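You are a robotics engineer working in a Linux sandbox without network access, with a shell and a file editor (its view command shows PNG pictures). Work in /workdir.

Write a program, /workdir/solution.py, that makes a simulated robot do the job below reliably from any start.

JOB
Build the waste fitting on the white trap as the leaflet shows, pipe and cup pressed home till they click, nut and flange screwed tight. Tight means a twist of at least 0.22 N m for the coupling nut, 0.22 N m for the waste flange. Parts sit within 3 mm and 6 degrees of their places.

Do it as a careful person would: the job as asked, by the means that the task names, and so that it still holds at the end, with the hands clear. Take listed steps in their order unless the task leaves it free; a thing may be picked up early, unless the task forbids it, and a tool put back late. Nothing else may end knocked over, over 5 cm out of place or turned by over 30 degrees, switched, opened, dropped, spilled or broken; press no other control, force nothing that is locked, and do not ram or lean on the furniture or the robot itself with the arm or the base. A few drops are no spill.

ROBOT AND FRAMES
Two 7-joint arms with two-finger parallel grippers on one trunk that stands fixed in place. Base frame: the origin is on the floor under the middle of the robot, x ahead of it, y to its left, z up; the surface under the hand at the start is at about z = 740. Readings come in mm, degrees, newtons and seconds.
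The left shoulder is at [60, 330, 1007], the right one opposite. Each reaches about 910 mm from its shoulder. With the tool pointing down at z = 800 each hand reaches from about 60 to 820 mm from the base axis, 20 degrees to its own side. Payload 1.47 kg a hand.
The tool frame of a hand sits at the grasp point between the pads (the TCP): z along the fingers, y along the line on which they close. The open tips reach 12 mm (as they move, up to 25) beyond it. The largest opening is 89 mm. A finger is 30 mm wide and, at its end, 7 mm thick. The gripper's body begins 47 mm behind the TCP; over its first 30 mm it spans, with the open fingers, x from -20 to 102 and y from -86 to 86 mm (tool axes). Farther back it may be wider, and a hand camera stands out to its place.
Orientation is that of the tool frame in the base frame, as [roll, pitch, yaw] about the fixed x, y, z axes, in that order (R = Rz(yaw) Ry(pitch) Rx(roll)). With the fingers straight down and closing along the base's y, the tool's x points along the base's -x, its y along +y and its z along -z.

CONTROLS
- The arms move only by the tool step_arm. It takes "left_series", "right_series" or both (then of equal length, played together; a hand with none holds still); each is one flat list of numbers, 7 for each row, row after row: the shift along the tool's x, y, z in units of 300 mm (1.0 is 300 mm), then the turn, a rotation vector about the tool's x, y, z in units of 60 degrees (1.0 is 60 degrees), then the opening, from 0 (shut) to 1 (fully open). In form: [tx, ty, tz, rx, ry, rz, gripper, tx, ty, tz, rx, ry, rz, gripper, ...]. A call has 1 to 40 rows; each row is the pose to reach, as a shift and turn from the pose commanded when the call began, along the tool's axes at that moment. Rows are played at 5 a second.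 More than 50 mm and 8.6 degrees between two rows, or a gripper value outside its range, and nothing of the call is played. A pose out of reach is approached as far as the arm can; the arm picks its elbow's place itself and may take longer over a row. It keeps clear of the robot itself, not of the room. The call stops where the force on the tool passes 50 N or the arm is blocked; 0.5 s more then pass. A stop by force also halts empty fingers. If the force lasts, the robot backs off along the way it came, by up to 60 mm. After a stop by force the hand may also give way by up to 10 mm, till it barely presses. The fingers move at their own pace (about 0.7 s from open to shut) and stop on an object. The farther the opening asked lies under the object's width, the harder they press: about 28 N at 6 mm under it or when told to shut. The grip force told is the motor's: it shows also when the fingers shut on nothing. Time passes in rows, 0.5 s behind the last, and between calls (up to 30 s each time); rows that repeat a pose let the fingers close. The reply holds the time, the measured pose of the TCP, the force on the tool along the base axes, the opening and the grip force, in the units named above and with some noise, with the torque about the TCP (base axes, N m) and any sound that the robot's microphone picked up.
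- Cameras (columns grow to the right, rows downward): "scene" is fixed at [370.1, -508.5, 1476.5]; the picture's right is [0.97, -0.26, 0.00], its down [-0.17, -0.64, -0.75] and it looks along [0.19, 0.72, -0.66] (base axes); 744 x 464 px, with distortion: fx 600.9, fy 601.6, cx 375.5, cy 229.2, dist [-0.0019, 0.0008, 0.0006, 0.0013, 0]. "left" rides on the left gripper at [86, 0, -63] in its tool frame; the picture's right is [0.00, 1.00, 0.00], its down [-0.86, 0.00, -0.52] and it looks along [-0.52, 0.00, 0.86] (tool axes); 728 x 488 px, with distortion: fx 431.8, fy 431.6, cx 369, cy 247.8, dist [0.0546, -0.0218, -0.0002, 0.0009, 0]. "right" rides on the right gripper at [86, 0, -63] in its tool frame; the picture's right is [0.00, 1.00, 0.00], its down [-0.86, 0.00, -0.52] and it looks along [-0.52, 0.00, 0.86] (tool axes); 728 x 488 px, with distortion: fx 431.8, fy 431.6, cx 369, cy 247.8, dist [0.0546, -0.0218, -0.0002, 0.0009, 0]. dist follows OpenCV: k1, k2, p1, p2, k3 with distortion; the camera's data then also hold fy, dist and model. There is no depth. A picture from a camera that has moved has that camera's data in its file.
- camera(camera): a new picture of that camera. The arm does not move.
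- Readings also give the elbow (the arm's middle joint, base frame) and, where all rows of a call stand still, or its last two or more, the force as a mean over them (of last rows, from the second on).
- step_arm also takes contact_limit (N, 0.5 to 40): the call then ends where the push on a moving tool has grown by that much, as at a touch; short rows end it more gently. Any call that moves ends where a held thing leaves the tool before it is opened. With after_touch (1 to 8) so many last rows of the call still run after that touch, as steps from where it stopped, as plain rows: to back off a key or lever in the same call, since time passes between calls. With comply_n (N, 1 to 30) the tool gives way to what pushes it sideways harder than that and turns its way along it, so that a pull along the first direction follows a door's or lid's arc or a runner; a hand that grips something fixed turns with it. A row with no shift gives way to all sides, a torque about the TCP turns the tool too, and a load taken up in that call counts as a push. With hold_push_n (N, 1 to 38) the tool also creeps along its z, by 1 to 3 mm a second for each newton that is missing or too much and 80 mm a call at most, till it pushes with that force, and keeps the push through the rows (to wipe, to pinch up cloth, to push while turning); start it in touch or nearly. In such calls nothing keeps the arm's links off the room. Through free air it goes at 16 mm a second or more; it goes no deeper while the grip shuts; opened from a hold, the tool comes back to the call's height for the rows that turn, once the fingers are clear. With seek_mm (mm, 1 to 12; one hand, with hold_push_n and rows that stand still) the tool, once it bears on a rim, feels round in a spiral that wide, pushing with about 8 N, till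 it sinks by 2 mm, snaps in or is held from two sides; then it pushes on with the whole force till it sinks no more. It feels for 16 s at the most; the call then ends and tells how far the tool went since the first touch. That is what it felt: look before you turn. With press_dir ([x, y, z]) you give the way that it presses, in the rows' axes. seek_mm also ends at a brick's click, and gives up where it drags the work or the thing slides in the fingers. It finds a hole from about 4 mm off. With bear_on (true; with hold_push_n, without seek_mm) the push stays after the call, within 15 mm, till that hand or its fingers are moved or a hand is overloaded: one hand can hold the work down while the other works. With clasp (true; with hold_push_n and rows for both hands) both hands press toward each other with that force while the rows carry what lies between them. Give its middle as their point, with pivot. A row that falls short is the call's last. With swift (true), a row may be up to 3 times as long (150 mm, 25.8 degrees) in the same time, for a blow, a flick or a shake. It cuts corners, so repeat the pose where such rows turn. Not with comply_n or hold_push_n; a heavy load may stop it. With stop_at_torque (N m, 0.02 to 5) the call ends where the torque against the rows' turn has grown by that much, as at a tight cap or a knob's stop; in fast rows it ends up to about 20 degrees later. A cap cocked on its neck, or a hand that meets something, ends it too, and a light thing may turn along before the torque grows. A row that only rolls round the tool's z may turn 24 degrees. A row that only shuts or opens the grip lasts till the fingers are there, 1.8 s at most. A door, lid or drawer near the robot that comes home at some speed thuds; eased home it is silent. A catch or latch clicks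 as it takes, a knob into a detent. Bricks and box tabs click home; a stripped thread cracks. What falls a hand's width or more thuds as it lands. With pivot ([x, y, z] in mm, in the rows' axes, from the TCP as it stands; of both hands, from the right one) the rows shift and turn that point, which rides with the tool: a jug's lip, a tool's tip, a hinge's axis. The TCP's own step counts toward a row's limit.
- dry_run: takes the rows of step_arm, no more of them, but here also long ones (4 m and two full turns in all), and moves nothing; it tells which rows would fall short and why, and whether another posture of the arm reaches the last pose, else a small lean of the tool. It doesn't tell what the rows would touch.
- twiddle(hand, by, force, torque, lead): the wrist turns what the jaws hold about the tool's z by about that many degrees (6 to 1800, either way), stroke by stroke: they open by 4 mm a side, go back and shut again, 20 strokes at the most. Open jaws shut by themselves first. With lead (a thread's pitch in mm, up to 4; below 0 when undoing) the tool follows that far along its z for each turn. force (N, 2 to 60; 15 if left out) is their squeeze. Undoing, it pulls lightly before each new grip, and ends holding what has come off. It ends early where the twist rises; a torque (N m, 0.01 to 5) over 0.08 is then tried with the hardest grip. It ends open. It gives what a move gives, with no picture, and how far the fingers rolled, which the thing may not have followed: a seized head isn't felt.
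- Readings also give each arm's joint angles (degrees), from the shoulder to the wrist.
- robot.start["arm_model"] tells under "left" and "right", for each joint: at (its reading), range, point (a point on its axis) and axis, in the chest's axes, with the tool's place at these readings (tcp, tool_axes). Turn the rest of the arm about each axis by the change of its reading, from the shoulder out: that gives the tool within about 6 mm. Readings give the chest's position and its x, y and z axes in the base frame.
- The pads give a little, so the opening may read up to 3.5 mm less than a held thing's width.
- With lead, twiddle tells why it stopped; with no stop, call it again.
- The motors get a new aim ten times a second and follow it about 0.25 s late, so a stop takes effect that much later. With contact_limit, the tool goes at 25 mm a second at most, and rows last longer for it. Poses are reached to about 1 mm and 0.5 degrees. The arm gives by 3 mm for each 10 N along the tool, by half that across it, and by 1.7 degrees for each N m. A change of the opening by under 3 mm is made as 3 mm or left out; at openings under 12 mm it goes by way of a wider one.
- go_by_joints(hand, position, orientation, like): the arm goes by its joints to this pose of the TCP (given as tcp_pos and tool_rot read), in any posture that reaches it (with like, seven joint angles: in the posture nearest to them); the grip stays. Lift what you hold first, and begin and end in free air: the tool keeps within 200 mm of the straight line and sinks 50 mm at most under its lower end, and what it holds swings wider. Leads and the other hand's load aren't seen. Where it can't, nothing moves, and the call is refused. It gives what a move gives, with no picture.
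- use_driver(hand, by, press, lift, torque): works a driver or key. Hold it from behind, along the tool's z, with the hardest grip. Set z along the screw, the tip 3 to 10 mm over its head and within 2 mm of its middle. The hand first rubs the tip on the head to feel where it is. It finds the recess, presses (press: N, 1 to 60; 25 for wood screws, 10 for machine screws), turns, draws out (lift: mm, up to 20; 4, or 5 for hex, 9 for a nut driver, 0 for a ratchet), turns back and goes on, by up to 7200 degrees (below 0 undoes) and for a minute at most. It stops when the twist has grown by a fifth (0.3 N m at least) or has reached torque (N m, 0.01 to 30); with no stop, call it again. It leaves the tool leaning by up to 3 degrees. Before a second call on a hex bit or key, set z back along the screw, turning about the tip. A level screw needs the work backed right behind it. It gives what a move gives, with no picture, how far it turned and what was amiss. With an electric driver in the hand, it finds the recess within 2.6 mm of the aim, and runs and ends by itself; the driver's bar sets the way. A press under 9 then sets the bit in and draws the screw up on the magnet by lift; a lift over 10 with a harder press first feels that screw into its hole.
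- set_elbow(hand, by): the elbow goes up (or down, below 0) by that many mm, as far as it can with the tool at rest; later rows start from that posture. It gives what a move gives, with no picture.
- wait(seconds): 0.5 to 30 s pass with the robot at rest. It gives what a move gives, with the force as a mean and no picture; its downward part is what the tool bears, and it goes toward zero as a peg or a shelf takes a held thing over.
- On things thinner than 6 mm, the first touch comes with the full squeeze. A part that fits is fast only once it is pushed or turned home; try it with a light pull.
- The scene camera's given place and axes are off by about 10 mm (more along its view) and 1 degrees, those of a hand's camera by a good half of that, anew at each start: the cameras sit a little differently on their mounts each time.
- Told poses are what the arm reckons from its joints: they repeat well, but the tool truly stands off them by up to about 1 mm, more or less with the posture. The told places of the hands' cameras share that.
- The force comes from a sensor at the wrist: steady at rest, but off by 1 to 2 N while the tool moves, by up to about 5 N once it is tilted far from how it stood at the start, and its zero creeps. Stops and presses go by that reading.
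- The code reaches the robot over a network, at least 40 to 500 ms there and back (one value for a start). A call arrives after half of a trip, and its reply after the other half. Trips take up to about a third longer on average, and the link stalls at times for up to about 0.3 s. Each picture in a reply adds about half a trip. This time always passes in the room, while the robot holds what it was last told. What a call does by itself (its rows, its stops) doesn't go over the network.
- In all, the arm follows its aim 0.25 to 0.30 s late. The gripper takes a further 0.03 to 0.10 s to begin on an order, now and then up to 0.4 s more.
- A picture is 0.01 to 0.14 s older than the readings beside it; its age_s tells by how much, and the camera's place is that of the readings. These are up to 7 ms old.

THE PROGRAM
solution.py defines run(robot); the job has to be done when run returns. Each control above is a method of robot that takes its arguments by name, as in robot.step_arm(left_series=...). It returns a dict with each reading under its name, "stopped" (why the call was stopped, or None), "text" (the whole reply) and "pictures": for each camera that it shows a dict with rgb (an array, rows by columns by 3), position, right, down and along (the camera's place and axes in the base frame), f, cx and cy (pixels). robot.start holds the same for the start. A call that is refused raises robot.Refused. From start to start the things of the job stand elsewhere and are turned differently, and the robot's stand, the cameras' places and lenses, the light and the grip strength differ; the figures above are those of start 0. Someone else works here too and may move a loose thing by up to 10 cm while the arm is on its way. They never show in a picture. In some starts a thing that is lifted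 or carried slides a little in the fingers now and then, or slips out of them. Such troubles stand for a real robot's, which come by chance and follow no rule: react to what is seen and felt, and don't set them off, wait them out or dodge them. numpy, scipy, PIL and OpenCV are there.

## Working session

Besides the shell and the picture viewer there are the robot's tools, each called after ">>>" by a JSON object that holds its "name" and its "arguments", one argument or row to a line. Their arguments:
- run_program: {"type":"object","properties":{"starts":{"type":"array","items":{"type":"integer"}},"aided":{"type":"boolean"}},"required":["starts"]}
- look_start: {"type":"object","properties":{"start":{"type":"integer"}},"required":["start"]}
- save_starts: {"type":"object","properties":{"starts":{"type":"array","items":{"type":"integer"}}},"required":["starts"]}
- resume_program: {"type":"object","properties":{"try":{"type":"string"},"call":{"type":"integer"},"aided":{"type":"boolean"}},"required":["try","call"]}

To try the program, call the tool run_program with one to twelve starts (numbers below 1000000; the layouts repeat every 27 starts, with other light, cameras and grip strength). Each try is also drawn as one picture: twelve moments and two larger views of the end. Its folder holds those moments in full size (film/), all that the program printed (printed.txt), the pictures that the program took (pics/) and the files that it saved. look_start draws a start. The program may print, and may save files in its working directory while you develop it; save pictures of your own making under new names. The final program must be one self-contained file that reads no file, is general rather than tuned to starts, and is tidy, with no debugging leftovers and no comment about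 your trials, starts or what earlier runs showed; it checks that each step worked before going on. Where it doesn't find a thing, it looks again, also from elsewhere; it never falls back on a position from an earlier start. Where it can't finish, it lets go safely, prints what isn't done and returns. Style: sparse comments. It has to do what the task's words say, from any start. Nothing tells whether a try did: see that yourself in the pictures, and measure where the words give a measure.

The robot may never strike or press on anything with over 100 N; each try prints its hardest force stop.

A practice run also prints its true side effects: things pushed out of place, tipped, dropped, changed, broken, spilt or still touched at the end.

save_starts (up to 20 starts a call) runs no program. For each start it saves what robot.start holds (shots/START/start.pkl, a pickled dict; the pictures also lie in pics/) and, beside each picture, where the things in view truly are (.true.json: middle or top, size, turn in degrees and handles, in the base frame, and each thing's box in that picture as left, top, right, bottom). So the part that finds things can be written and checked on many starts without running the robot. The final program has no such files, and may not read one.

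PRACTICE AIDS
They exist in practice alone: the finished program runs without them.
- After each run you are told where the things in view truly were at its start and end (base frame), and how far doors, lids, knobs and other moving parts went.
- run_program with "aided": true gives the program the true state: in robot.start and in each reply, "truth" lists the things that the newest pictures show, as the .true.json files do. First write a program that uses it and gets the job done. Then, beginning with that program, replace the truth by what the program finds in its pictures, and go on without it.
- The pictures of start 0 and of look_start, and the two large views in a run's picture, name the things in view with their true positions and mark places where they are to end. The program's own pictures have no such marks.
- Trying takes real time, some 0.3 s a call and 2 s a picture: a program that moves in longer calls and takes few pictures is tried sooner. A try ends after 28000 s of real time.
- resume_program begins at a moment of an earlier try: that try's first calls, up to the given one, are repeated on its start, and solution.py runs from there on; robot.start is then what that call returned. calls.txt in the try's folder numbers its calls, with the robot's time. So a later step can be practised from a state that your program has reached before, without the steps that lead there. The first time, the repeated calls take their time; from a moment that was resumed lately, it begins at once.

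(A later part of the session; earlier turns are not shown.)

```bash
cd /workdir && wc -l src/*.py && cat tmp/build.sh && cat src/f_job.py
```

```text
  219 src/a_geom.py
  185 src/b_view.py
  306 src/c_bench.py
  216 src/d_hand.py
  215 src/e_plan.py
  577 src/f_job.py
 1718 total
#!/bin/bash
cd /workdir; cat src/[a-z]_*.py "$@" > solution.py; python3 -m py_compile solution.py


# ---------------------------------------------------------------- the job

TIGHT = 0.38
ATTEMPTS = 12
MEETING = np.array([470.0, 0.0, 1030.0])


class Job:
    def __init__(self, robot):
        self.robot = robot
        self.hands = [Hand(robot, side) for side in ("left", "right")]
        self.bench = Bench()
        self.planner = Planner(self.bench, self.hands)
        self.upset = set()
        self.vain_nudges = 0
        self.active = self.hands[0]

    # ------------------------------------------------------------ moving

    def travel(self, hand, place, axes, but=None):
        for other in self.hands:
            if other is not hand and not other.near(*other.home):
                self.move(other, *other.home)
        self.active = hand
        self.move(hand, place, axes, but)

    def move(self, hand, place, axes, but=None):
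        for attempt in range(4):
            if attempt > 1 or hand.twisted():
                self.rise(hand)
                hand.repose(hand.place, hand.axes)
            if attempt and np.linalg.norm(hand.place - place) < 20:
                hand.glide((place, axes))
            else:
                hand.glide(*self.planner.route(hand, place, axes, but))
            if hand.near(place, axes):
                return
        raise Trouble("the hand does not get to its place")

    def clear_level(self, hand):
        top = max(thing.at(thing.shape.height)[2] for thing in self.bench.fixed())
        return top + (90 if hand.held is None else 130)

    def rise(self, hand):
        high = np.r_[hand.place[:2], max(hand.place[2], self.clear_level(hand))]
        hand.glide(hand.chain.within_reach(high, hand.axes))

    def open(self, hand, opening):
        """Sets the empty jaws for the next move; where there is no room for them, the hand rises first."""
        points = hand_points(opening) @ hand.axes.T + hand.place
        cramped = self.bench.room(np.vstack([points + rise * UP for rise in range(0, 200, 10)])) < 8
        if cramped and opening > hand.opening + 2:
            self.rise(hand)
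        if abs(opening - hand.opening) > 2:
            hand.jaws(opening)
        hand.asked = opening

    # ------------------------------------------------------------ looking

    def prepare(self):
        """Finds the trap, the leaflet and the parts, and calibrates both cameras on the trap."""
        for hand in self.hands:
            hand.repose(*hand.home)
        for offset in (0, 50, -40):
            views = self.sweep(offset, abs(offset))
            if self.bench.find_trap(sum(views, [])) and self.bench.find_leaflet(sum(views, [])):
                break
        else:
            raise Trouble("the trap or the leaflet's stand is not to be seen")
        for hand, seen in zip(self.hands, views):
            self.calibrate(hand)
            for view in seen:
                view.remount(hand.mount)
        self.bench.trap = self.hands[0].trap.moved((self.hands[1].trap.foot - self.hands[0].trap.foot) / 2)
        self.bench.table = self.bench.trap.foot[2]
        self.bench.find_leaflet(sum(views, []))
        self.bench.update(sum(views, []))

    def sweep(self, aside=0, higher=0, outward=0):
        """Views of the whole table from each hand."""
        views = []
        for hand in self.hands:
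            views.append([])
            side = np.sign(hand.home[0][1])
            for x, y, lean in ((450, 330, 22), (640, 330, 31), (640, 70, 31), (450, 70, 22)):
                place = np.array([x, (y + aside) * side, 1020.0 + higher])
                hand.glide(hand.chain.within_reach(place, attitude(0, lean, outward * side)))
                views[-1].append(hand.look())
            hand.glide(hand.home)
        return views

    def calibrate(self, hand):
        trap, views = self.bench.trap, []
        for twist, lean, distance in ((-110, 0, 100), (0, 25, 130), (110, 0, 100), (55, 12, 140), (-55, 12, 140)):
            axes = attitude(hand.chain.azimuth(trap.foot) + twist, lean)
            views.append(self.look_from(hand, trap.at(60) - distance * axes[:, 2], axes))
            try:
                hand.mount, hand.trap = calibrate(views, trap)
                return
            except Trouble:
                continue
        raise Trouble("the camera cannot be calibrated on the trap")

    def look_from(self, hand, place, axes):
        """A view from that pose, or from as near to it as reach and room allow."""
        place, axes = hand.chain.within_reach(place, axes)
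        while self.bench.room(hand_points(FULL_OPENING) @ axes.T + place) < 22:
            place, axes = hand.chain.within_reach(place + 15 * UP, axes)
        self.open(hand, FULL_OPENING)
        self.travel(hand, place, axes)
        return hand.look()

    def nearest_hand(self, point):
        return min(self.hands, key=lambda hand: np.linalg.norm(point - hand.chain.shoulder))

    def views_around(self, point, twists, distance):
        hand, spot = self.nearest_hand(point), self.bench.ground(np.maximum(point, [380, -np.inf, 0]))
        attitudes = [attitude(hand.chain.azimuth(spot) + twist, 22) for twist in twists]
        return [self.look_from(hand, spot - distance * axes[:, 2], axes) for axes in attitudes]

    def ever_wider(self, near):
        """Sets of views: around the point first, and then over the whole table."""
        if near is not None:
            yield self.views_around(near, (0,), 220)
            yield self.views_around(near, (70, -70), 280)
        for offsets in ((0, 0, 0), (60, 0, 25), (50, 50, 0)):
            self.withdraw()
            yield sum(self.sweep(*offsets), [])

    def search(self, name, near):
        """Finds the part where it rests on the table, or else where it leans on something."""
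        strays = []
        for views in self.ever_wider(near):
            self.bench.loose.pop(name, None)
            self.bench.update(views, self.upset)
            if name in self.bench.loose and (name not in self.upset or self.confirm(name) or name in RINGS):
                return
            self.upset.add(name)
            self.bench.loose.pop(name, None)
            strays += self.bench.strays(views)
        if not any(self.leans_at(name, spot) for spot in islice(clusters(strays), 4)):
            raise Lost("it is not to be found")

    def leans_at(self, name, spot):
        """Looks from two sides whether the part lies askew at the spot."""
        views = self.views_around(spot, (-35, 35), 180)
        thing, score = self.bench.perched(views, name, spot + (26 - SHAPES[name].height / 2) * UP, 23)
        if score > 0.52:
            self.bench.loose[name] = thing
        return score > 0.52

    def confirm(self, name):
        """Looks aslant at a part that may have fallen, to be sure of it and of how it lies."""
        thing = self.bench.loose[name]
        spot, toward = self.bench.ground(thing.middle), bearing(thing.axis)
        hand = self.nearest_hand(spot)
        azimuth = hand.chain.azimuth(spot)
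        view = self.look_from(hand, spot + 85 * UP, attitude(azimuth + wrap(2 * (toward - azimuth)) / 2 * thing.lying))
        seen, score = best_first([self.bench.either_way(view, name, thing, True),
                                  *self.bench.sightings(view, name, spot, True)])[0]
        if score > 0.35:
            self.bench.loose[name] = seen
        return score < 0.5 and self.leans_at(name, spot) or score > 0 or self.bench.hidden(view, thing)

    def check_load(self, hand):
        """Finds how the part sits in the fingers now."""
        view, others = hand.look(), self.bench.fixed()
        slack = [1, 0.5, 1, 0.7, 2, 0.3]
        thing, support = view.fit(hand.load, slack, hand.axes, others)
        tilts = [hand.load.moved(0, turn(hand.axes[:, 1] * tilt)) for tilt in range(-24, 25, 8)]
        shifts = lattice(1, 12, 12, basis=hand.axes[:, [0, 2]])
        slid = best_first(view.slide(tilted, shifts, others) for tilted in tilts)[0][0]
        slid, slid_support = view.fit(slid, [3, 1, 3, 1.5, 6, 0.3], hand.axes, others)
        if slid_support > support + 0.08:
            thing, support = slid, slid_support
        if support < 0.3:
            raise Trouble("it does not show in the fingers")
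        hand.held = thing.into(hand.place, hand.axes)

    def on_stack(self, hand, name):
        """The part as it sits on the stack, or None; one that lies askew up there counts as loose again."""
        def centred(thing):
            return np.hypot(*(thing.middle - hand.trap.foot)[:2]) < 3 and angle_between(thing.axis, UP) < 15

        part, views, doubtful, others = PARTS[name], [], [], self.bench.fixed()
        top = max(part.meets, part.rests + SHAPES[name].height)
        middle, span = (part.rests + part.home) / 2, (part.rests - part.home) / 2 + 3
        for twist in (0, 70):
            view = self.look_from(hand, hand.trap.at(top + 50), attitude(hand.chain.azimuth(hand.trap.foot) + twist))
            thing = view.slide(Thing(SHAPES[name], hand.trap.at(middle)), lattice(0.7, 1.5, 1.5, span), others)[0]
            thing, support = view.fit(thing, [0.7, 0.7, 2, 3, 3, 0.01], others=others)
            if centred(thing) and colour_suits(view, name, thing, thing.world(thing.shape.top)):
                if support > 0.62:
                    return thing
                if name != "plug":  # fastening puts the other parts to the test
                    doubtful.append((thing, support))
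            views.append(view)
        thing, score = best_first([*doubtful, self.bench.perched(views, name, hand.trap.at(part.meets), 13)])[0]
        if score > 0.45:
            if centred(thing):
                return thing
            self.bench.loose[name] = thing
        return None

    # ------------------------------------------------------------ handling

    def take(self, name, grasp):
        hand, thing = grasp.hand, self.bench.loose[name]
        grip, wanted = grip_on(name, thing), thing.into(grasp.place, grasp.axes)
        self.open(hand, grip.ready)
        self.planner.missed.append(grasp)
        self.travel(hand, grasp.place + HOVER * UP, grasp.axes)
        for rise in (HOVER, 20):
            view = hand.look()
            seen, score = self.bench.sight(view, name, thing, 8, self.bench.fixed(), name in self.upset)
            if score > 0.35:
                spin = turn(UP * wrap(bearing(seen.axis) - bearing(thing.axis)) * thing.lying)
                thing = self.bench.loose[name] = thing.moved((seen.middle - thing.middle) * [1, 1, 0], spin)
            elif name not in self.upset or not self.bench.hidden(view, thing):
                raise Trouble("it is no longer where it was")
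            axes = thing.axes @ wanted.axes.T
            place = thing.foot - axes @ wanted.foot
            if rise == HOVER and hand.glide((place + 20 * UP, axes), step=5, contact_limit=5):
                raise Trouble("something is in the way of the fingers")
        hand.settle(place + 14 * UP, axes, tolerance=0.8)
        if hand.glide((place, axes), step=3, contact_limit=4) and hand.place[2] > place[2] + 2:
            raise Trouble("something is in the way of the fingers")
        if grip.wall and hand.level(thing.middle) < 6.5 and hand.shift(-9 * UP, step=1, contact_limit=2):
            felt = np.clip(lowest_tip(hand.axes) + hand.place[2] - thing.lowest, -2.5, 2.5) * UP
            place, thing = place + felt, thing.moved(felt)
        hand.settle(place, axes, tolerance=0.8, height_tolerance=0.3 if grip.wall else 0.9)
        hand.jaws(0)
        held = thing.into(hand.place, hand.axes)
        held = held.moved(0, swing(held.axis, unit(held.axis * [1, 0, 1])))
        hand.last_held = held.moved((wanted.at(grip.at) - held.at(grip.at)) * [1 if grip.wall else 0, 1, 0])
        hand.taken = hand.axes
        if abs(hand.opening - grip.width) > 2.2:
            raise Trouble("the fingers did not get it")
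        hand.held, self.planner.missed = hand.last_held, []
        del self.bench.loose[name]
        hand.shift(HOVER * UP, step=15)
        self.check_load(hand)

    def let_go(self, hand, name):
        grip = PARTS[name].grip
        if not grip.wall:
            hand.held = None
            hand.jaws(hand.opening + 14)
            hand.shift(HOVER * UP, step=12)
            return
        self.unjam(hand, grip)
        hand.shift(24 * UP, step=3)
        if self.clings(hand):
            raise Trouble("it sticks to the finger")
        hand.shift((HOVER - 24) * UP)

    @staticmethod
    def unjam(hand, grip):
        """Frees a ring from the finger inside it: wiped along the table, or twisted to and fro on the stack."""
        on_table = hand.level(hand.load.middle) < 30
        hand.push(4 if on_table else 9)
        centre, hand.held = hand.load.middle, None
        if on_table:
            way = unit((centre - hand.place) * [1, 1, 0])
            hand.jaws(grip.width + 9.7)
            for force in (5, 9, 11):
                hand.play([(hand.place + 1.2 * k * way, hand.axes) for k in range(1, 7)], hold_push_n=force)
            return hand.push(1.5, 4)
        hand.jaws(grip.width + 3.2)
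        hand.push(2.5, 5)
        turns = [turn(UP * twist) for twist in (5, 10, 15, 10, 5, 0, -5, -10, -15, -10, -5, 0, 5, 10, 5, 0)]
        hand.play([(centre + rotation @ (hand.place - centre), rotation @ hand.axes) for rotation in turns],
                  [grip.width + wider for wider in [3.2] * 4 + [6.4] * 6 + [9.7] * 6])

    @staticmethod
    def clings(hand):
        """Shuts the jaws in the air to find out whether a ring is still on a finger."""
        hand.jaws(0)
        if hand.opening > 2:
            hand.held = hand.last_held
        return hand.held is not None

    def lay_down(self, hand, name, handy=True):
        pose = self.planner.laying(hand, name, hand.held, hand.taken, handy)
        self.travel(hand, pose.place + HOVER * UP, pose.axes)
        hand.glide((pose.place + 15 * UP, pose.axes), step=5, contact_limit=4)
        hand.shift(-25 * UP, step=2, contact_limit=3)
        laid = hand.load
        self.let_go(hand, name)
        self.bench.loose[name] = laid

    def hand_over(self, giver, name):
        """Rights a part that is held upside down: the hands meet level, and the other one takes its top."""
        grip, side = PARTS[name].grip, np.sign(giver.home[0][1])
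        taker = next(hand for hand in self.hands if hand is not giver)
        axes, offered = attitude(90 * side, 80), attitude(0, 0, -100 * side)
        offered = swing(offered @ giver.held.axis, -axes[:, 2]) @ offered
        self.travel(giver, MEETING - offered @ giver.held.middle, offered)
        self.check_load(giver)
        load, place = giver.load, grip.place(giver.load, axes)
        taker.asked = grip.ready
        self.move(taker, place - 90 * axes[:, 2], axes)
        taker.glide((place - 40 * axes[:, 2], axes), step=12)
        if not taker.glide((place, axes), step=5, contact_limit=5):
            taker.settle(place, axes, tolerance=0.8)
            taker.jaws(0)
        taken, leaver = abs(taker.opening - grip.width) < 2.2, taker
        if taken:
            self.active, leaver, giver.held = taker, giver, None
            taker.held, taker.taken = load.into(taker.place, taker.axes), attitude(0)
        leaver.jaws(leaver.opening + 14)
        leaver.shift(-90 * leaver.axes[:, 2], step=12)
        if not taken:
            raise Trouble("the other hand did not get it")
        self.check_load(taker)

    def nudge(self, name):
        thing, self.planner.missed = self.bench.loose[name], []
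        plans = self.planner.nudges(name, thing)
        pose, (opening, shut), stroke = plans[3 * self.vain_nudges % len(plans)]
        self.vain_nudges += 1
        hand = pose.hand
        self.open(hand, opening)
        self.travel(hand, pose.place + HOVER * UP, pose.axes)
        hand.settle(pose.place + 25 * UP, pose.axes, tolerance=0.8)
        if not hand.glide((pose.place, pose.axes), step=4, contact_limit=4):
            hand.jaws(shut)
            hand.shift(stroke, step=4, contact_limit=5)
            hand.jaws(opening)
            hand.shift(-3 * unit(stroke))
        hand.shift(HOVER * UP, step=12)
        self.upset.add(name)
        self.search(name, thing.middle + stroke / 2)
        if np.linalg.norm(self.bench.loose[name].middle - thing.middle) > 10:
            self.vain_nudges = 0

    def fetch(self, name):
        """Gets the part into a hand that can set it on the stack; pushes, turns or re-lays it if need be."""
        for _ in range(8):
            hand = self.holder
            if hand is None:
                thing = self.bench.loose[name]
                grasp = self.planner.grasp_for_stack(name, thing) or self.planner.any_grasp(name, thing)
                if grasp and len(self.planner.missed) < 3:
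                    self.take(name, grasp)
                else:
                    self.nudge(name)
            elif self.planner.settings(hand, name, hand.held) and not badly_held(name, hand):
                return hand
            elif hand.held.axis[2] > 0.8:
                self.hand_over(hand, name)
            else:
                self.lay_down(hand, name)
                self.search(name, self.bench.loose[name].middle)
        raise Trouble("it cannot be brought into a handy place")

    def aim(self, hand, name, height):
        """Holds the part upright over the stack with its foot at that height."""
        self.check_load(hand)
        if badly_held(name, hand):
            raise Trouble("it has slid in the fingers")
        axes = swing(hand.load.axis, UP) @ hand.axes
        hand.settle(hand.trap.at(height) - axes @ hand.held.foot, axes, hand.held.foot)

    def set_on(self, hand, name):
        part = PARTS[name]
        axes = self.planner.settings(hand, name, hand.held)[0].axes
        self.travel(hand, hand.trap.at(part.meets + 25) - axes @ hand.held.foot, axes)

        def between(low, high):
            return low <= hand.level(hand.load.foot) < high

        for attempt in range(3):
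            self.aim(hand, name, part.meets + 10)
            self.aim(hand, name, part.meets + 4)
            hand.shift((part.rests - part.meets - 12) * UP, step=1.5, contact_limit=3)
            if between(part.rests + 2.5, np.inf):
                hand.push(6)
                hand.push(1.5, 3)
                self.check_load(hand)
            if between(max(part.enters, part.rests + 2.5), np.inf) and attempt:
                hand.push(8, seek_mm=4)
                hand.push(1.5, 3)
            # What has entered and binds is pushed on; lifting it would pull the stack apart.
            for force in (6, 12, 18, 24, 30, 36):
                if between(part.rests + 2.5, part.enters):
                    hand.push(force)
                    hand.push(1.5, 3)
            if between(0, max(part.enters, part.rests + 2.5)):
                return self.let_go(hand, name)
            hand.shift((hand.trap.at(part.meets + 20) - hand.load.foot) * UP, step=6)
        raise Trouble("it does not go on")

    def bear_on(self, name):
        """Sets the finger tips on the top of the part."""
        part = PARTS[name]
        pose = self.planner.over_stack(part.rests + SHAPES[name].height + 6, 20, part.press, self.active)
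        hand = pose.hand
        self.open(hand, part.press + 5)
        self.travel(hand, pose.place + 15 * UP, pose.axes)
        hand.gauge(part.press)
        hand.settle(pose.place, pose.axes, tolerance=0.35)
        hand.shift(-11 * UP, step=1.5, contact_limit=3)
        return hand

    def back_off(self, hand, name):
        hand.push(1.5, 5)
        hand.jaws(max(hand.opening, PARTS[name].press) + 12)
        hand.shift((PARTS[name].rests + SHAPES[name].height + 25 - hand.level(hand.tips)) * UP, step=10)

    def click(self, name):
        """Presses the part with growing force till it is heard to click."""
        def clicked():
            return any("snap" in listener.sounds for listener in self.hands)

        hand = self.bear_on(name)
        for force in (12, 20, 28, 35, 38, 38):
            if not clicked():
                hand.push(force)
        self.back_off(hand, name)
        if not clicked():
            raise Trouble("it does not click")

    def slide_down(self, name):
        """Pushes a ring to its seat: the seal first to the pipe's rim, then past it, then closely along the pipe."""
        part = PARTS[name]
        hand, seat, force = self.bear_on(name), part.home + SHAPES[name].height + 1.2, 13
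        stages = [(part.press, seat)]
        if name == "seal":
            stages = [(part.press, part.meets + 2.5), (33.8, part.meets - 4.5), (32.7, seat)]
        for opening, goal in stages:
            if opening != part.press:
                hand.ease_off(1.5)
                hand.gauge(opening)
            for _ in range(25):
                before = hand.level(hand.tips)
                if before > part.meets - 1.5 and opening != part.press and abs(hand.force[2]) < 3:
                    hand.settle(np.r_[hand.trap.foot[:2], hand.place[2]], hand.axes, tolerance=0.3)
                hand.push(force, 8 if before - goal > 12 else 4)
                now, spread = hand.level(hand.tips), hand.opening - opening
                arrived = now < goal + (force - 13) / 15 and spread < 2.5
                if arrived or spread >= 2.5 or force > 35:
                    break
                if before - now < (3 if before - goal > 12 else 1):
                    force += 3
                on_rim = abs(now - part.meets) < 1.5 and force > 16
                if before - now < 1 and spread < -0.5 or before - now < 0.5 and on_rim:
                    hand.ease_off(3 * on_rim)
                    hand.gauge(opening := opening + 0.4)
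            if not arrived:
                self.back_off(hand, name)
                raise Trouble("it does not slide home")
        hand.push(force, 4)
        self.back_off(hand, name)

    def screw(self, name, height):
        grip = PARTS[name].grip
        tips = height + grip.at - grip.deep + 1
        hover = min(HOVER, PARTS[name].meets + 38 - tips)
        pose = self.planner.over_stack(tips, hover, grip.width, self.active, 65)
        hand = pose.hand
        self.open(hand, grip.ready)
        self.travel(hand, pose.place + hover * UP, pose.axes)
        if hand.glide((pose.place, pose.axes), step=5, contact_limit=5):
            raise Trouble("something is in the way of the fingers")
        hand.settle(pose.place, pose.axes)
        for by in (1440, 480):
            hand.note(self.robot.twiddle(hand=hand.side, by=by, force=20, torque=TIGHT, lead=2.0))
            if hand.stopped:
                break
        tight = "rose to the torque" in hand.stopped
        hand.asked = max(hand.opening, grip.ready)
        hand.shift(hover * UP, step=12)
        hand.play([(hand.place, turn(UP * back) @ hand.axes) for back in range(8, 90, 8)])
        if not tight:
            raise Trouble("it does not get tight")

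    # ------------------------------------------------------------ the steps

    @property
    def holder(self):
        return next((hand for hand in self.hands if hand.held is not None), None)

    def fit(self, name):
        """Brings the part home from wherever it is now."""
        part = PARTS[name]
        if self.holder or name in self.bench.loose:
            self.set_on(self.fetch(name), name)
        seen = self.on_stack(self.active, name)
        if seen is None:
            raise Trouble("it does not sit on the stack")
        if name != "plug":
            if part.press is None:
                self.screw(name, self.active.level(seen.foot))
            elif part.grip.wall:
                self.slide_down(name)
            else:
                self.click(name)
            seen = self.on_stack(self.active, name)
        if seen is None or not -4 < self.active.level(seen.foot) - part.home < 3.5:
            raise Trouble("it is not seated")
        self.bench.built[name] = Thing(SHAPES[name], self.bench.trap.at(part.home))

    def recover(self, name, regrasp):
        """Lifts the hand clear and finds out where the part is."""
        hand = self.active
        spot = self.bench.loose[name].middle if name in self.bench.loose else hand.tips
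        if hand.held is None and hand.asked == 0:
            hand.jaws(PARTS[name].grip.ready)
        if hand.place[2] < self.clear_level(hand):
            at_stack = np.hypot(*(hand.tips - hand.trap.foot)[:2]) < 40
            rise = PARTS[name].meets + 20 - hand.level(hand.tips) if at_stack else 0
            hand.shift(max(rise, HOVER / 2) * UP, step=8)
        if hand.held is not None or PARTS[name].grip.wall and self.clings(hand):
            self.bench.loose.pop(name, None)
            if regrasp:
                self.lay_down(hand, name)
                self.search(name, self.bench.loose[name].middle)
        elif name in self.bench.loose and hand.level(spot) < 60:
            self.search(name, spot)
        else:
            self.bench.loose.pop(name, None)
            if self.on_stack(hand, name) is None and name not in self.bench.loose:
                self.search(name, spot)

    def complete(self, name):
        """Fits the part, with new attempts after any trouble; tells whether it is home."""
        for hand in self.hands:
            hand.sounds = ""
        for attempt in range(ATTEMPTS):
            try:
                if attempt:
                    self.recover(name, attempt % 2 == 0)
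                elif name not in self.bench.loose:
                    self.search(name, None)
                self.fit(name)
                return True
            except (Trouble, self.robot.Refused) as trouble:
                print(f"{name}: {trouble}")
                if isinstance(trouble, Lost):
                    break
                if name not in self.bench.loose or self.active.level(self.bench.loose[name].middle) > 60:
                    self.upset.add(name)
        return False

    def withdraw(self):
        for hand in self.hands:
            self.open(hand, FULL_OPENING)
            if not hand.near(*hand.home):
                self.move(hand, *hand.home)

    def finish(self, name):
        """Lays down what is still held and takes the hands away."""
        if self.bench.leaflet is None:  # the hands have not yet left their height
            return
        for _ in range(3):
            try:
                if self.holder:
                    self.lay_down(self.holder, name, handy=False)
                self.withdraw()
                return
            except (Trouble, self.robot.Refused) as trouble:
                print(f"letting go: {trouble}")


def run(robot):
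    job, left = Job(robot), list(PARTS)
    try:
        job.prepare()
        while left and job.complete(left[0]):
            left.pop(0)
    except (Trouble, robot.Refused) as trouble:
        print(f"stopped: {trouble}")
    job.finish(next(iter(left), None))
    print("not fitted: " + ", ".join(left) if left else "the waste fitting is built")
```

```bash
cd /workdir && cat src/d_hand.py src/e_plan.py
```

```text
# ---------------------------------------------------------------- arms

class Chain:
    """An arm's kinematics."""

    def __init__(self, start, side):
        model = start["arm_model"][side]
        chest, origin = np.array(start["chest axes"], float).T, np.array(start["chest position"], float)
        self.zero, self.limits = np.array(model["at"], float), np.array(model["range"], float)
        self.points = np.array(model["point"]) @ chest.T + origin
        self.spindles = unit(np.array(model["axis"]) @ chest.T)
        self.crosses = [np.cross(np.eye(3), spindle) for spindle in self.spindles]
        self.place, self.axes = chest @ model["tcp"] + origin, chest @ np.array(model["tool_axes"]).T
        self.shoulder, self.sense = self.points[0], np.sign(self.spindles[0, 2])

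    def forward(self, joints):
        rotation, shift, points, spindles = np.eye(3), np.zeros(3), [], []
        for cross, spindle, point, a in zip(self.crosses, self.spindles, self.points, np.radians(joints - self.zero)):
            points.append(rotation @ point + shift)
            spindles.append(rotation @ spindle)
            step = np.eye(3) + np.sin(a) * cross + (1 - np.cos(a)) * cross @ cross
            rotation, shift = rotation @ step, shift + rotation @ (point - step @ point)
        return rotation @ self.place + shift, rotation @ self.axes, np.array(points), np.array(spindles)

    def azimuth(self, place):
        return bearing(place - self.shoulder)

    def solve(self, place, axes):
        """Joint angles with the elbow up that reach the pose well inside all limits, or None."""
        azimuth = self.azimuth(place - 200 * axes[:, 2])
        twist = wrap(attitude_of(axes)[0] - azimuth)
        joints = np.array([self.sense * azimuth, 25, 0, 95, 0, 60, -self.sense * twist])
        ease = np.array([1, 1, 0.2, 1, 1, 1, 1])
        low, high = self.limits[:, 0] + [12, 10, 10, 33, 10, 10, 12], self.limits[:, 1] - 12
        for _ in range(30):
            reached, rotation, points, spindles = self.forward(joints)
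            error = np.r_[(place - reached) / 300, np.radians(turn_of(axes @ rotation.T))]
            if np.linalg.norm(error) < 2e-3:
                return joints
            rates = np.r_[np.cross(spindles, reached - points).T / 300, spindles.T]
            step = ease * (rates.T @ np.linalg.solve(rates * ease @ rates.T + 1e-3 * np.eye(6), error))
            joints = np.clip(joints + np.degrees(step) * min(1, 0.5 / np.abs(step).max()), low, high)
        return None

    def within_reach(self, place, axes):
        """The pose, drawn in or out from the shoulder, or else unwound, as far as it takes to be reached."""
        azimuth = self.azimuth(place)
        unwound = turn(UP * -30 * np.sign(wrap(attitude_of(axes)[0] - azimuth))) @ axes
        for turned, pull in product((axes, unwound), sorted(range(-150, 300, 15), key=abs)):
            if self.solve(place - pull * heading(azimuth), turned) is not None:
                return place - pull * heading(azimuth), turned
        raise Trouble("a pose is out of reach")


def box_points(*spans):
    lines = [np.linspace(low, high, 2 + int((high - low) // 16)) for low, high in spans]
    points = np.array(list(product(*lines)))
    return points[((points == points.min(0)) | (points == points.max(0))).any(1)]


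HOUSING = np.vstack([box_points((20, 104), (-25, 25), (-95, -47)), box_points((-40, 42), (-50, 50), (-290, -77)),
                     box_points((-72, -40), (-30, 30), (-175, -105)), box_points((-20, 20), (-45, 45), (-77, -47))])


def hand_points(opening):
    """Points on the outside of the hand, in the tool frame."""
    steps = ((0, 7), (10, 8), (21, 14), (33, 16), (44, 26), (56, 40), (75, 42), (95, 42))
    fingers = [(x, side * (opening / 2 + out), tip_reach(opening) - back)
               for back, thick in steps for out in (0, thick) for x in (-15, -7, 0, 7, 15) for side in (1, -1)]
    return np.vstack([fingers, HOUSING])


def lowest_tip(axes, opening=20.0):
    """The height of the lowest finger corner, reckoned from the TCP."""
    return (hand_points(opening)[:20] @ axes[2]).min()


class Hand:
    """One arm with its gripper and camera."""

    def __init__(self, robot, side):
        self.robot, self.side = robot, side
        self.chain = Chain(robot.start, side)
        self.home = np.array([400.0, 420.0 * np.sign(self.chain.shoulder[1]), 1020.0]), attitude(0)
        self.mount = np.zeros(6)
        self.trap = None
        self.asked = FULL_OPENING
        self.held = self.last_held = self.taken = None
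        self.sounds = ""
        self.note(robot.start)

    def note(self, reply):
        self.place = np.array(reply[self.side + "_tcp_pos"], float)
        self.axes = Rotation.from_euler("xyz", reply[self.side + "_tool_rot"], degrees=True).as_matrix()
        self.opening = float(reply[self.side + "_grip_width"])
        self.force = np.array(reply[self.side + "_contact_force"], float)
        self.joints = np.array(reply[self.side + "_joint angles"], float)
        self.sounds += str(reply.get("heard") or "")
        self.stopped = reply.get("stopped") or ""
        if self.held is not None and self.opening < 2:
            self.held = None
            raise Trouble("it slipped out of the fingers")
        if "leant on" in reply["text"]:
            raise Trouble("the arm touches something")
        return reply

    @property
    def load(self):
        return self.held.out_of(self.place, self.axes)

    @property
    def tips(self):
        return self.place + tip_reach(self.opening) * self.axes[:, 2]

    def level(self, point):
        """The point's height over the table."""
        return point[2] - self.trap.foot[2]

    def near(self, place, axes):
        return np.linalg.norm(self.place - place) < 3 and np.linalg.norm(turn_of(axes @ self.axes.T)) < 2

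    def look(self):
        picture = self.robot.camera(camera=self.side)["pictures"][self.side]
        return View(picture, self.mount, (self.place, self.axes, self.opening))

    def play(self, poses, openings=None, **options):
        """Plays poses (place, axes) as the rows of one call."""
        openings, series = openings or [self.asked] * len(poses), []
        for (place, axes), self.asked in zip(poses, openings):
            series += [*((place - self.place) @ self.axes / 300), *(turn_of(self.axes.T @ axes) / 60),
                       np.clip(self.asked / FULL_OPENING, 0, 1)]
        self.note(self.robot.step_arm(**{self.side + "_series": list(map(float, series))}, **options))

    def path(self, start, waypoints, step=35.0):
        """Poses along straight lines; the tool turns the way that the wrist's range allows."""
        def state(place, axes):
            angles, azimuth = attitude_of(axes), self.chain.azimuth(place - 200 * axes[:, 2])
            return np.r_[place, azimuth + wrap(angles[0] - azimuth), angles[1:]]

        poses, last = [], state(*start)
        for waypoint in waypoints:
            goal = state(*waypoint)
            change = goal - last
            count = int(max(1, np.ceil(np.linalg.norm(change[:3]) / step), np.ceil(np.abs(change[3:]).sum() / 8)))
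            between = (last + change * k / count for k in range(1, count + 1))
            poses += [(s[:3], attitude(*s[3:])) for s in between]
            last = goal
        return poses

    def glide(self, *waypoints, step=35.0, **options):
        """Moves through the waypoints; tells whether a touch ended the move."""
        poses = self.path((self.place, self.axes), waypoints, step)
        while poses:
            count = 40
            while count > 20 and max(np.linalg.norm(turn_of(self.axes.T @ a)) for _, a in poses[:count]) > 160:
                count -= 5
            self.play(poses[:count], **options)
            if "left the tool" in self.stopped:
                return self.glide(*waypoints, step=step, **options)
            if self.stopped and "contact_limit" not in options:
                raise Trouble("the hand met something on its way")
            if self.stopped or np.linalg.norm(self.place - poses[:count][-1][0]) > 12:
                return bool(self.stopped)
            poses = poses[count:]
        return False

    def shift(self, by, step=35.0, **options):
        return self.glide((self.place + by, self.axes), step=step, **options)

    def settle(self, place, axes, point=np.zeros(3), tolerance=0.45, height_tolerance=0.9):
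        """Corrects till the point (tool frame) stands where it would in that pose, or the hand meets something."""
        most = np.linalg.norm(self.force) + 8
        for _ in range(6):
            if np.linalg.norm(self.force) > most:
                return
            error = self.place + self.axes @ point - place - axes @ point
            askew = np.linalg.norm(turn_of(axes @ self.axes.T)) > 0.8
            if np.hypot(*error[:2]) < tolerance and abs(error[2]) < height_tolerance and not askew:
                return
            self.glide((place, axes) if askew else (self.place - 0.8 * error, self.axes))

    def jaws(self, opening):
        self.asked = opening
        self.play([(self.place, self.axes)] * 3)

    def gauge(self, opening):
        """Sets the jaws closely; they stop most exactly after a short way."""
        self.jaws(opening + 5)
        self.jaws(opening)
        for _ in range(3):
            if abs(self.opening - opening) > 0.45:
                corrected = self.asked + 0.7 * (opening - self.opening)
                self.jaws(opening + 5)
                self.jaws(corrected)

    def push(self, force, rows=8, **options):
        """Pushes straight down with that force, and gives way sideways unless it seeks."""
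        self.play([(self.place, self.axes)] * rows, hold_push_n=force, press_dir=(-UP @ self.axes).tolist(),
                  **(options or {"comply_n": 1}))

    def ease_off(self, rise):
        """Takes the push off, and then rises."""
        self.push(1.5, 5)
        self.settle(self.place + rise * UP, self.axes, tolerance=0.8)

    def twisted(self):
        joints = self.chain.solve(self.place, self.axes)
        return joints is None or np.abs(joints - self.joints)[[0, 2]].max() > 28

    def repose(self, place, axes):
        """Goes by the joints into the posture with the elbow up."""
        place, axes = self.chain.within_reach(place, axes)
        angles = Rotation.from_matrix(axes).as_euler("xyz", degrees=True)
        self.note(self.robot.go_by_joints(hand=self.side, position=place.tolist(), orientation=angles.tolist(),
                                          like=self.chain.solve(place, axes).tolist()))


# ---------------------------------------------------------------- planning

class Grip(namedtuple("Grip", "width at deep wall", defaults=[0])):
    """width: the jaws' reading on the part; at: where along its axis it is taken; deep: how far the tips pass
    that point; wall: for a ring taken by its wall, how far the TCP stands off its axis."""

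    @property
    def ready(self):
        return self.width + (12 if self.wall else 15)

    def place(self, thing, axes):
        return thing.at(self.at) + (self.deep - tip_reach(self.width)) * axes[:, 2]


# grip, stem: how the part is taken, and how when it stands on its head.
# meets, enters, rests, home: its foot's height over the table where it meets the stack, where it is past every
# rim, where it is let go, and when it is seated. press: the opening at which the finger tips bear on its top.
Part = namedtuple("Part", "grip stem meets enters rests home press")
PARTS = {
    "pipe": Part(Grip(31.4, 52, 12), Grip(31.4, 18, 12), 92.5, 0, 70, 66, 21),
    "seal": Part(Grip(11.9, 4, 0, 13.9), None, 138, 0, 136.5, 92.3, 28),
    "nut": Part(Grip(49.7, 13, 9), Grip(49.7, 9, 9), 138, 118, 89.5, 82.5, None),
    "cup": Part(Grip(54.3, 38, 15), Grip(45.6, 24, 9), 138, 135, 124.4, 123, 39),
    "gasket": Part(Grip(9.2, 4, 0.6, 23.3), None, 168, 0, 166.5, 163, 45),
    "flange": Part(Grip(58.3, 24, 13), Grip(38.6, 8, 8), 172, 165, 158.8, 152, None),
    "plug": Part(Grip(39.7, 24, 9), Grip(29.7, 8, 8), 180, 177, 171, 160, None),
}
RING_LEANS = {"seal": (0,), "gasket": (0, 9)}  # a finger that leans more wedges itself in the ring
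HOVER = 60.0
Pose = namedtuple("Pose", "effort hand place axes")


def grip_on(name, thing):
    return PARTS[name].stem if thing.upended and name not in RINGS else PARTS[name].grip


def badly_held(name, hand):
    """Whether a ring hangs by a corner of the fingers, or sits so far up that their tips would meet the stack."""
    grip, axes = PARTS[name].grip, swing(hand.held.axis, UP)
    too_deep = lowest_tip(axes, grip.width) < (axes @ hand.held.foot)[2] - 2.5
    return grip.wall and (too_deep or hand.opening < grip.width - 2.5)


class Planner:
    """Chooses hands and poses that are within reach and clear of everything on the bench."""

    def __init__(self, bench, hands):
        self.bench, self.hands = bench, hands
        self.missed = []

    def arm_clears(self, hand, joints):
        """Whether forearm and wrist keep well off everything on the bench in this posture."""
        elbow, _, wrist = hand.chain.forward(joints)[2][3:6]
        return self.bench.room(np.linspace(elbow, wrist, 15) - 20 * UP) > 68

    def rate(self, hand, place, axes, opening, but=None, rises=(0, 30, HOVER)):
        """The pose with a measure of how awkward it is, or None if it cannot be taken from above."""
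        under_other_arm = np.hypot(*(place - (hand.home[0] + hand.chain.shoulder) * [0.5, -0.5, 0])[:2]) < 150
        if under_other_arm or np.linalg.norm(place - 240 * axes[:, 2] - hand.chain.shoulder) > 780:
            return None
        points = hand_points(opening) @ axes.T + place
        room = min((HOUSING @ axes[2]).min() + place[2] - self.bench.table,
                   self.bench.room(np.vstack([points + rise * UP for rise in rises]), but))
        joints = hand.chain.solve(place, axes) if room > 2.5 else None
        if joints is None or hand.chain.solve(place + rises[-1] * UP, axes) is None:
            return None
        if not self.arm_clears(hand, joints):
            return None
        yaw, lean, roll = attitude_of(axes)
        twist = abs(wrap(yaw - hand.chain.azimuth(place)))
        effort = 2 * np.hypot(lean, roll) + 0.05 * twist + 0.3 * max(0, 60 - joints[3]) + 0.15 * max(0, 22 - room) ** 2
        return Pose(effort, hand, place, axes)

    @staticmethod
    def easiest(poses):
        return sorted(filter(None, poses), key=lambda pose: pose.effort)

    def grasps(self, name, thing, leans, grip=None):
        grip, poses = grip or grip_on(name, thing), []
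        if grip.wall and thing.lying:
            return []
        yaws = (bearing(thing.axis), bearing(-thing.axis)) if abs(thing.axis[2]) < 0.96 else range(0, 360, 15)
        slope = swing(UP, thing.axis if grip.wall and 4 < angle_between(thing.axis, UP) < 20 else UP)
        for yaw, lean, aside, hand in product(yaws, leans, {grip.wall, -grip.wall}, self.hands):
            axes = slope @ attitude(yaw, lean)
            place = grip.place(thing, axes) + aside * axes[:, 1]
            if grip.wall:
                place[2] -= 15 * abs(heading(lean)[1])  # both corners of a leaning finger have to be inside the ring
            for clear in (0.5,) if grip.wall else (2, 8.5):
                place[2] = max(place[2], thing.lowest + clear - lowest_tip(axes, grip.ready))
                if pose := self.rate(hand, place, axes, grip.ready, name):
                    misses = sum(np.linalg.norm(place - miss.place) < 15 for miss in self.missed
                                 if angle_between(axes[:, 0], miss.axes[:, 0]) < 35)
                    poses.append(pose._replace(effort=pose.effort + 60 * misses))
                    break
        return self.easiest(poses)

    def settings(self, hand, name, held):
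        """The poses in which the hand holds the part upright on the stack."""
        if held.axis[2] > -0.6:
            return []
        turns = [turn(UP * yaw) @ swing(held.axis, UP) for yaw in range(0, 360, 15)]
        foot = hand.trap.at(PARTS[name].rests + 12)
        return self.easiest(self.rate(hand, foot - axes @ held.foot, axes, PARTS[name].grip.ready, name)
                            for axes in turns)

    def grasp_for_stack(self, name, thing):
        """A grasp from which the same hand can set the part on the stack, or None."""
        if thing.upended or self.bench.covers(thing):
            return None
        grasps, plans = self.grasps(name, thing, (45, 32) if thing.lying else RING_LEANS.get(name, (0, 10, 20))), []
        for hand in self.hands:
            tried = set()
            for grasp in (grasp for grasp in grasps if grasp.hand is hand):
                held = thing.into(grasp.place, grasp.axes)
                kind = tuple(np.round(held.foot / 3))
                if kind not in tried:
                    tried.add(kind)
                    plans += [grasp._replace(effort=grasp.effort + setting.effort)
                              for setting in self.settings(hand, name, held)[:1]]
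        return next(iter(self.easiest(plans)), None)

    def any_grasp(self, name, thing):
        leans = RING_LEANS.get(name, (0, 10, 20, 30, -15))
        return None if self.bench.covers(thing) else next(iter(self.grasps(name, thing, leans)), None)

    def pushes(self, name, thing, way):
        """The poses from which shut fingers push the part that way."""
        behind, poses = np.max((thing.middle - thing.world(thing.shape.points)) @ way), []
        heights = (3, 8) if not PARTS[name].grip.wall else (1.4 * thing.shape.radius if thing.lying else 2,)
        for twist, lean, clear, hand in product(range(0, 360, 45), (0, 25, 45), heights, self.hands):
            axes = attitude(bearing(way) + twist, lean)
            tips = hand_points(0)[:40] @ axes.T
            spot = thing.middle - (behind + np.ptp(tips @ way) / 2 + 8) * way - tips.mean(0)
            poses.append(self.rate(hand, np.r_[spot[:2], thing.lowest + clear - lowest_tip(axes, 0)], axes, 0))
        return self.easiest(poses)

    def nudges(self, name, thing):
        """Ways (pose, openings before and during the stroke, stroke) to get the part into the open, best first."""
        points, grip, plans = thing.world(thing.shape.points) + 6 * UP, grip_on(name, thing), []
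        grasps = self.grasps(name, thing, (0, 15, 30, 45, 58, -15, -30))
        across = Grip(2 * thing.shape.radius, grip.at + 10, 14)
        pinches = self.grasps(name, thing, (0, 20, -20), across) if grip.wall else []
        for way in (heading(bearing(thing.axis) + a) for a in range(0, 360, 15)):
            draws = [pose for pose in grasps if not grip.wall or (pose.place - thing.middle) @ way > 0.6 * grip.wall]
            means = ((self.pushes(name, thing, way), (0, 0), 200 * abs(np.cross(thing.axis, way)[2])),
                     (draws, (grip.ready, grip.ready if grip.wall else 0), 40),
                     (pinches, (across.ready, 0.6 * across.width), 60 - 400 * np.hypot(*thing.axis[:2])))
            for stroke, (poses, openings, cost) in product((50 * way, 25 * way), means):
                rooms = [self.bench.room(points + share * stroke, name) for share in (0, 0.3, 0.6, 1)]
                goal = thing.moved(stroke - 6 * way)
                if min(rooms) < min(rooms[0], 3) - 1 or goal.middle[0] < min(330, thing.middle[0] + 15):
                    continue
                free = (pose for pose in poses if all(
                    self.rate(pose.hand, pose.place + share * stroke, pose.axes, openings[0], name)
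                    for share in (1, 0.6, 0.3)))
                if pose := next(free, None):
                    cost += 400 * (self.any_grasp(name, goal) is None) + 4 * max(0, goal.middle[0] - 750)
                    cost += 6 * self.bench.covers(goal) - 4 * rooms[-1]
                    plans.append((pose.effort + cost, pose, openings, stroke))
        if not plans:
            raise Trouble("no hand can get at it")
        return [plan[1:] for plan in sorted(plans, key=lambda plan: plan[0])]

    def laying(self, hand, name, held, axes, handy=True):
        """A pose that lays the held part down at a free spot; if handy, where it can be taken for the stack."""
        spots = [np.array([x, y, self.bench.table]) for x in range(420, 661, 40) for y in range(-320, 361, 40)]
        for spot in sorted(spots, key=lambda spot: np.linalg.norm(spot - hand.place)):
            if not self.bench.is_free(spot, name):
                continue
            turns = [turn(UP * yaw) @ axes for yaw in range(0, 360, 20)]
            laid = [held.out_of(spot, axes).put_on(spot) for axes in turns]
            poses = self.easiest(self.rate(hand, thing.foot - axes @ held.foot, axes, hand.opening + 15, name)
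                                 for thing, axes in zip(laid, turns))
            for pose in poses[:8 if laid[0].lying else 1]:
                thing = held.out_of(pose.place, pose.axes)
                if not handy or all(self.grasp_for_stack(name, thing.moved(6 * heading(a))) for a in (0, 120, 240)):
                    return pose
        if handy:
            return self.laying(hand, name, held, axes, False)
        raise Trouble("there is no room to lay it down")

    def over_stack(self, height, hover, opening, preferred, ahead=0):
        """An upright pose with the finger tips at that height of the stack, of the preferred hand if it can."""
        for hand in sorted(self.hands, key=lambda hand: hand is not preferred):
            pose = self.rate(hand, hand.trap.at(height + tip_reach(opening)),
                             attitude(hand.chain.azimuth(hand.trap.foot) + ahead), opening, rises=(hover,))
            if pose:
                return pose
        raise Trouble("the stack is out of reach")

    def route(self, hand, place, axes, but):
        """Waypoints that take the hand and its load to the pose, over all that is in the way."""
        points = hand_points(hand.opening)
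        if hand.held is not None:
            points = np.vstack([points, hand.held.world(hand.held.shape.points)])

        def room(pose):
            world = points @ pose[1].T + pose[0]
            return min(self.bench.room(world, but), world[:, 2].min() - self.bench.table)

        start, goal = (hand.place, hand.axes), (place, axes)
        at_ends = min(room(start), room(goal)) - 1
        for margin, level in product((18, 7), np.arange(max(hand.place[2], place[2]), 1180, 20)):
            first, last = (hand.chain.within_reach(np.r_[end[:2], level], turned) for end, turned in (start, goal))
            across = [hand.chain.within_reach(*pose) for pose in hand.path(first, [last])[2:-1:3]] + [last]
            waypoints = [first, *across, goal]
            postures = (hand.chain.solve(*pose) for pose in hand.path(first, across)[:-1])
            if (min(map(room, hand.path(first, across, 12))) >= margin
                    and min(map(room, hand.path(start, waypoints, 12))) >= min(margin, at_ends)
                    and all(joints is None or self.arm_clears(hand, joints) for joints in postures)):
                return waypoints
        raise Trouble("there is no free way for the hand")
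```

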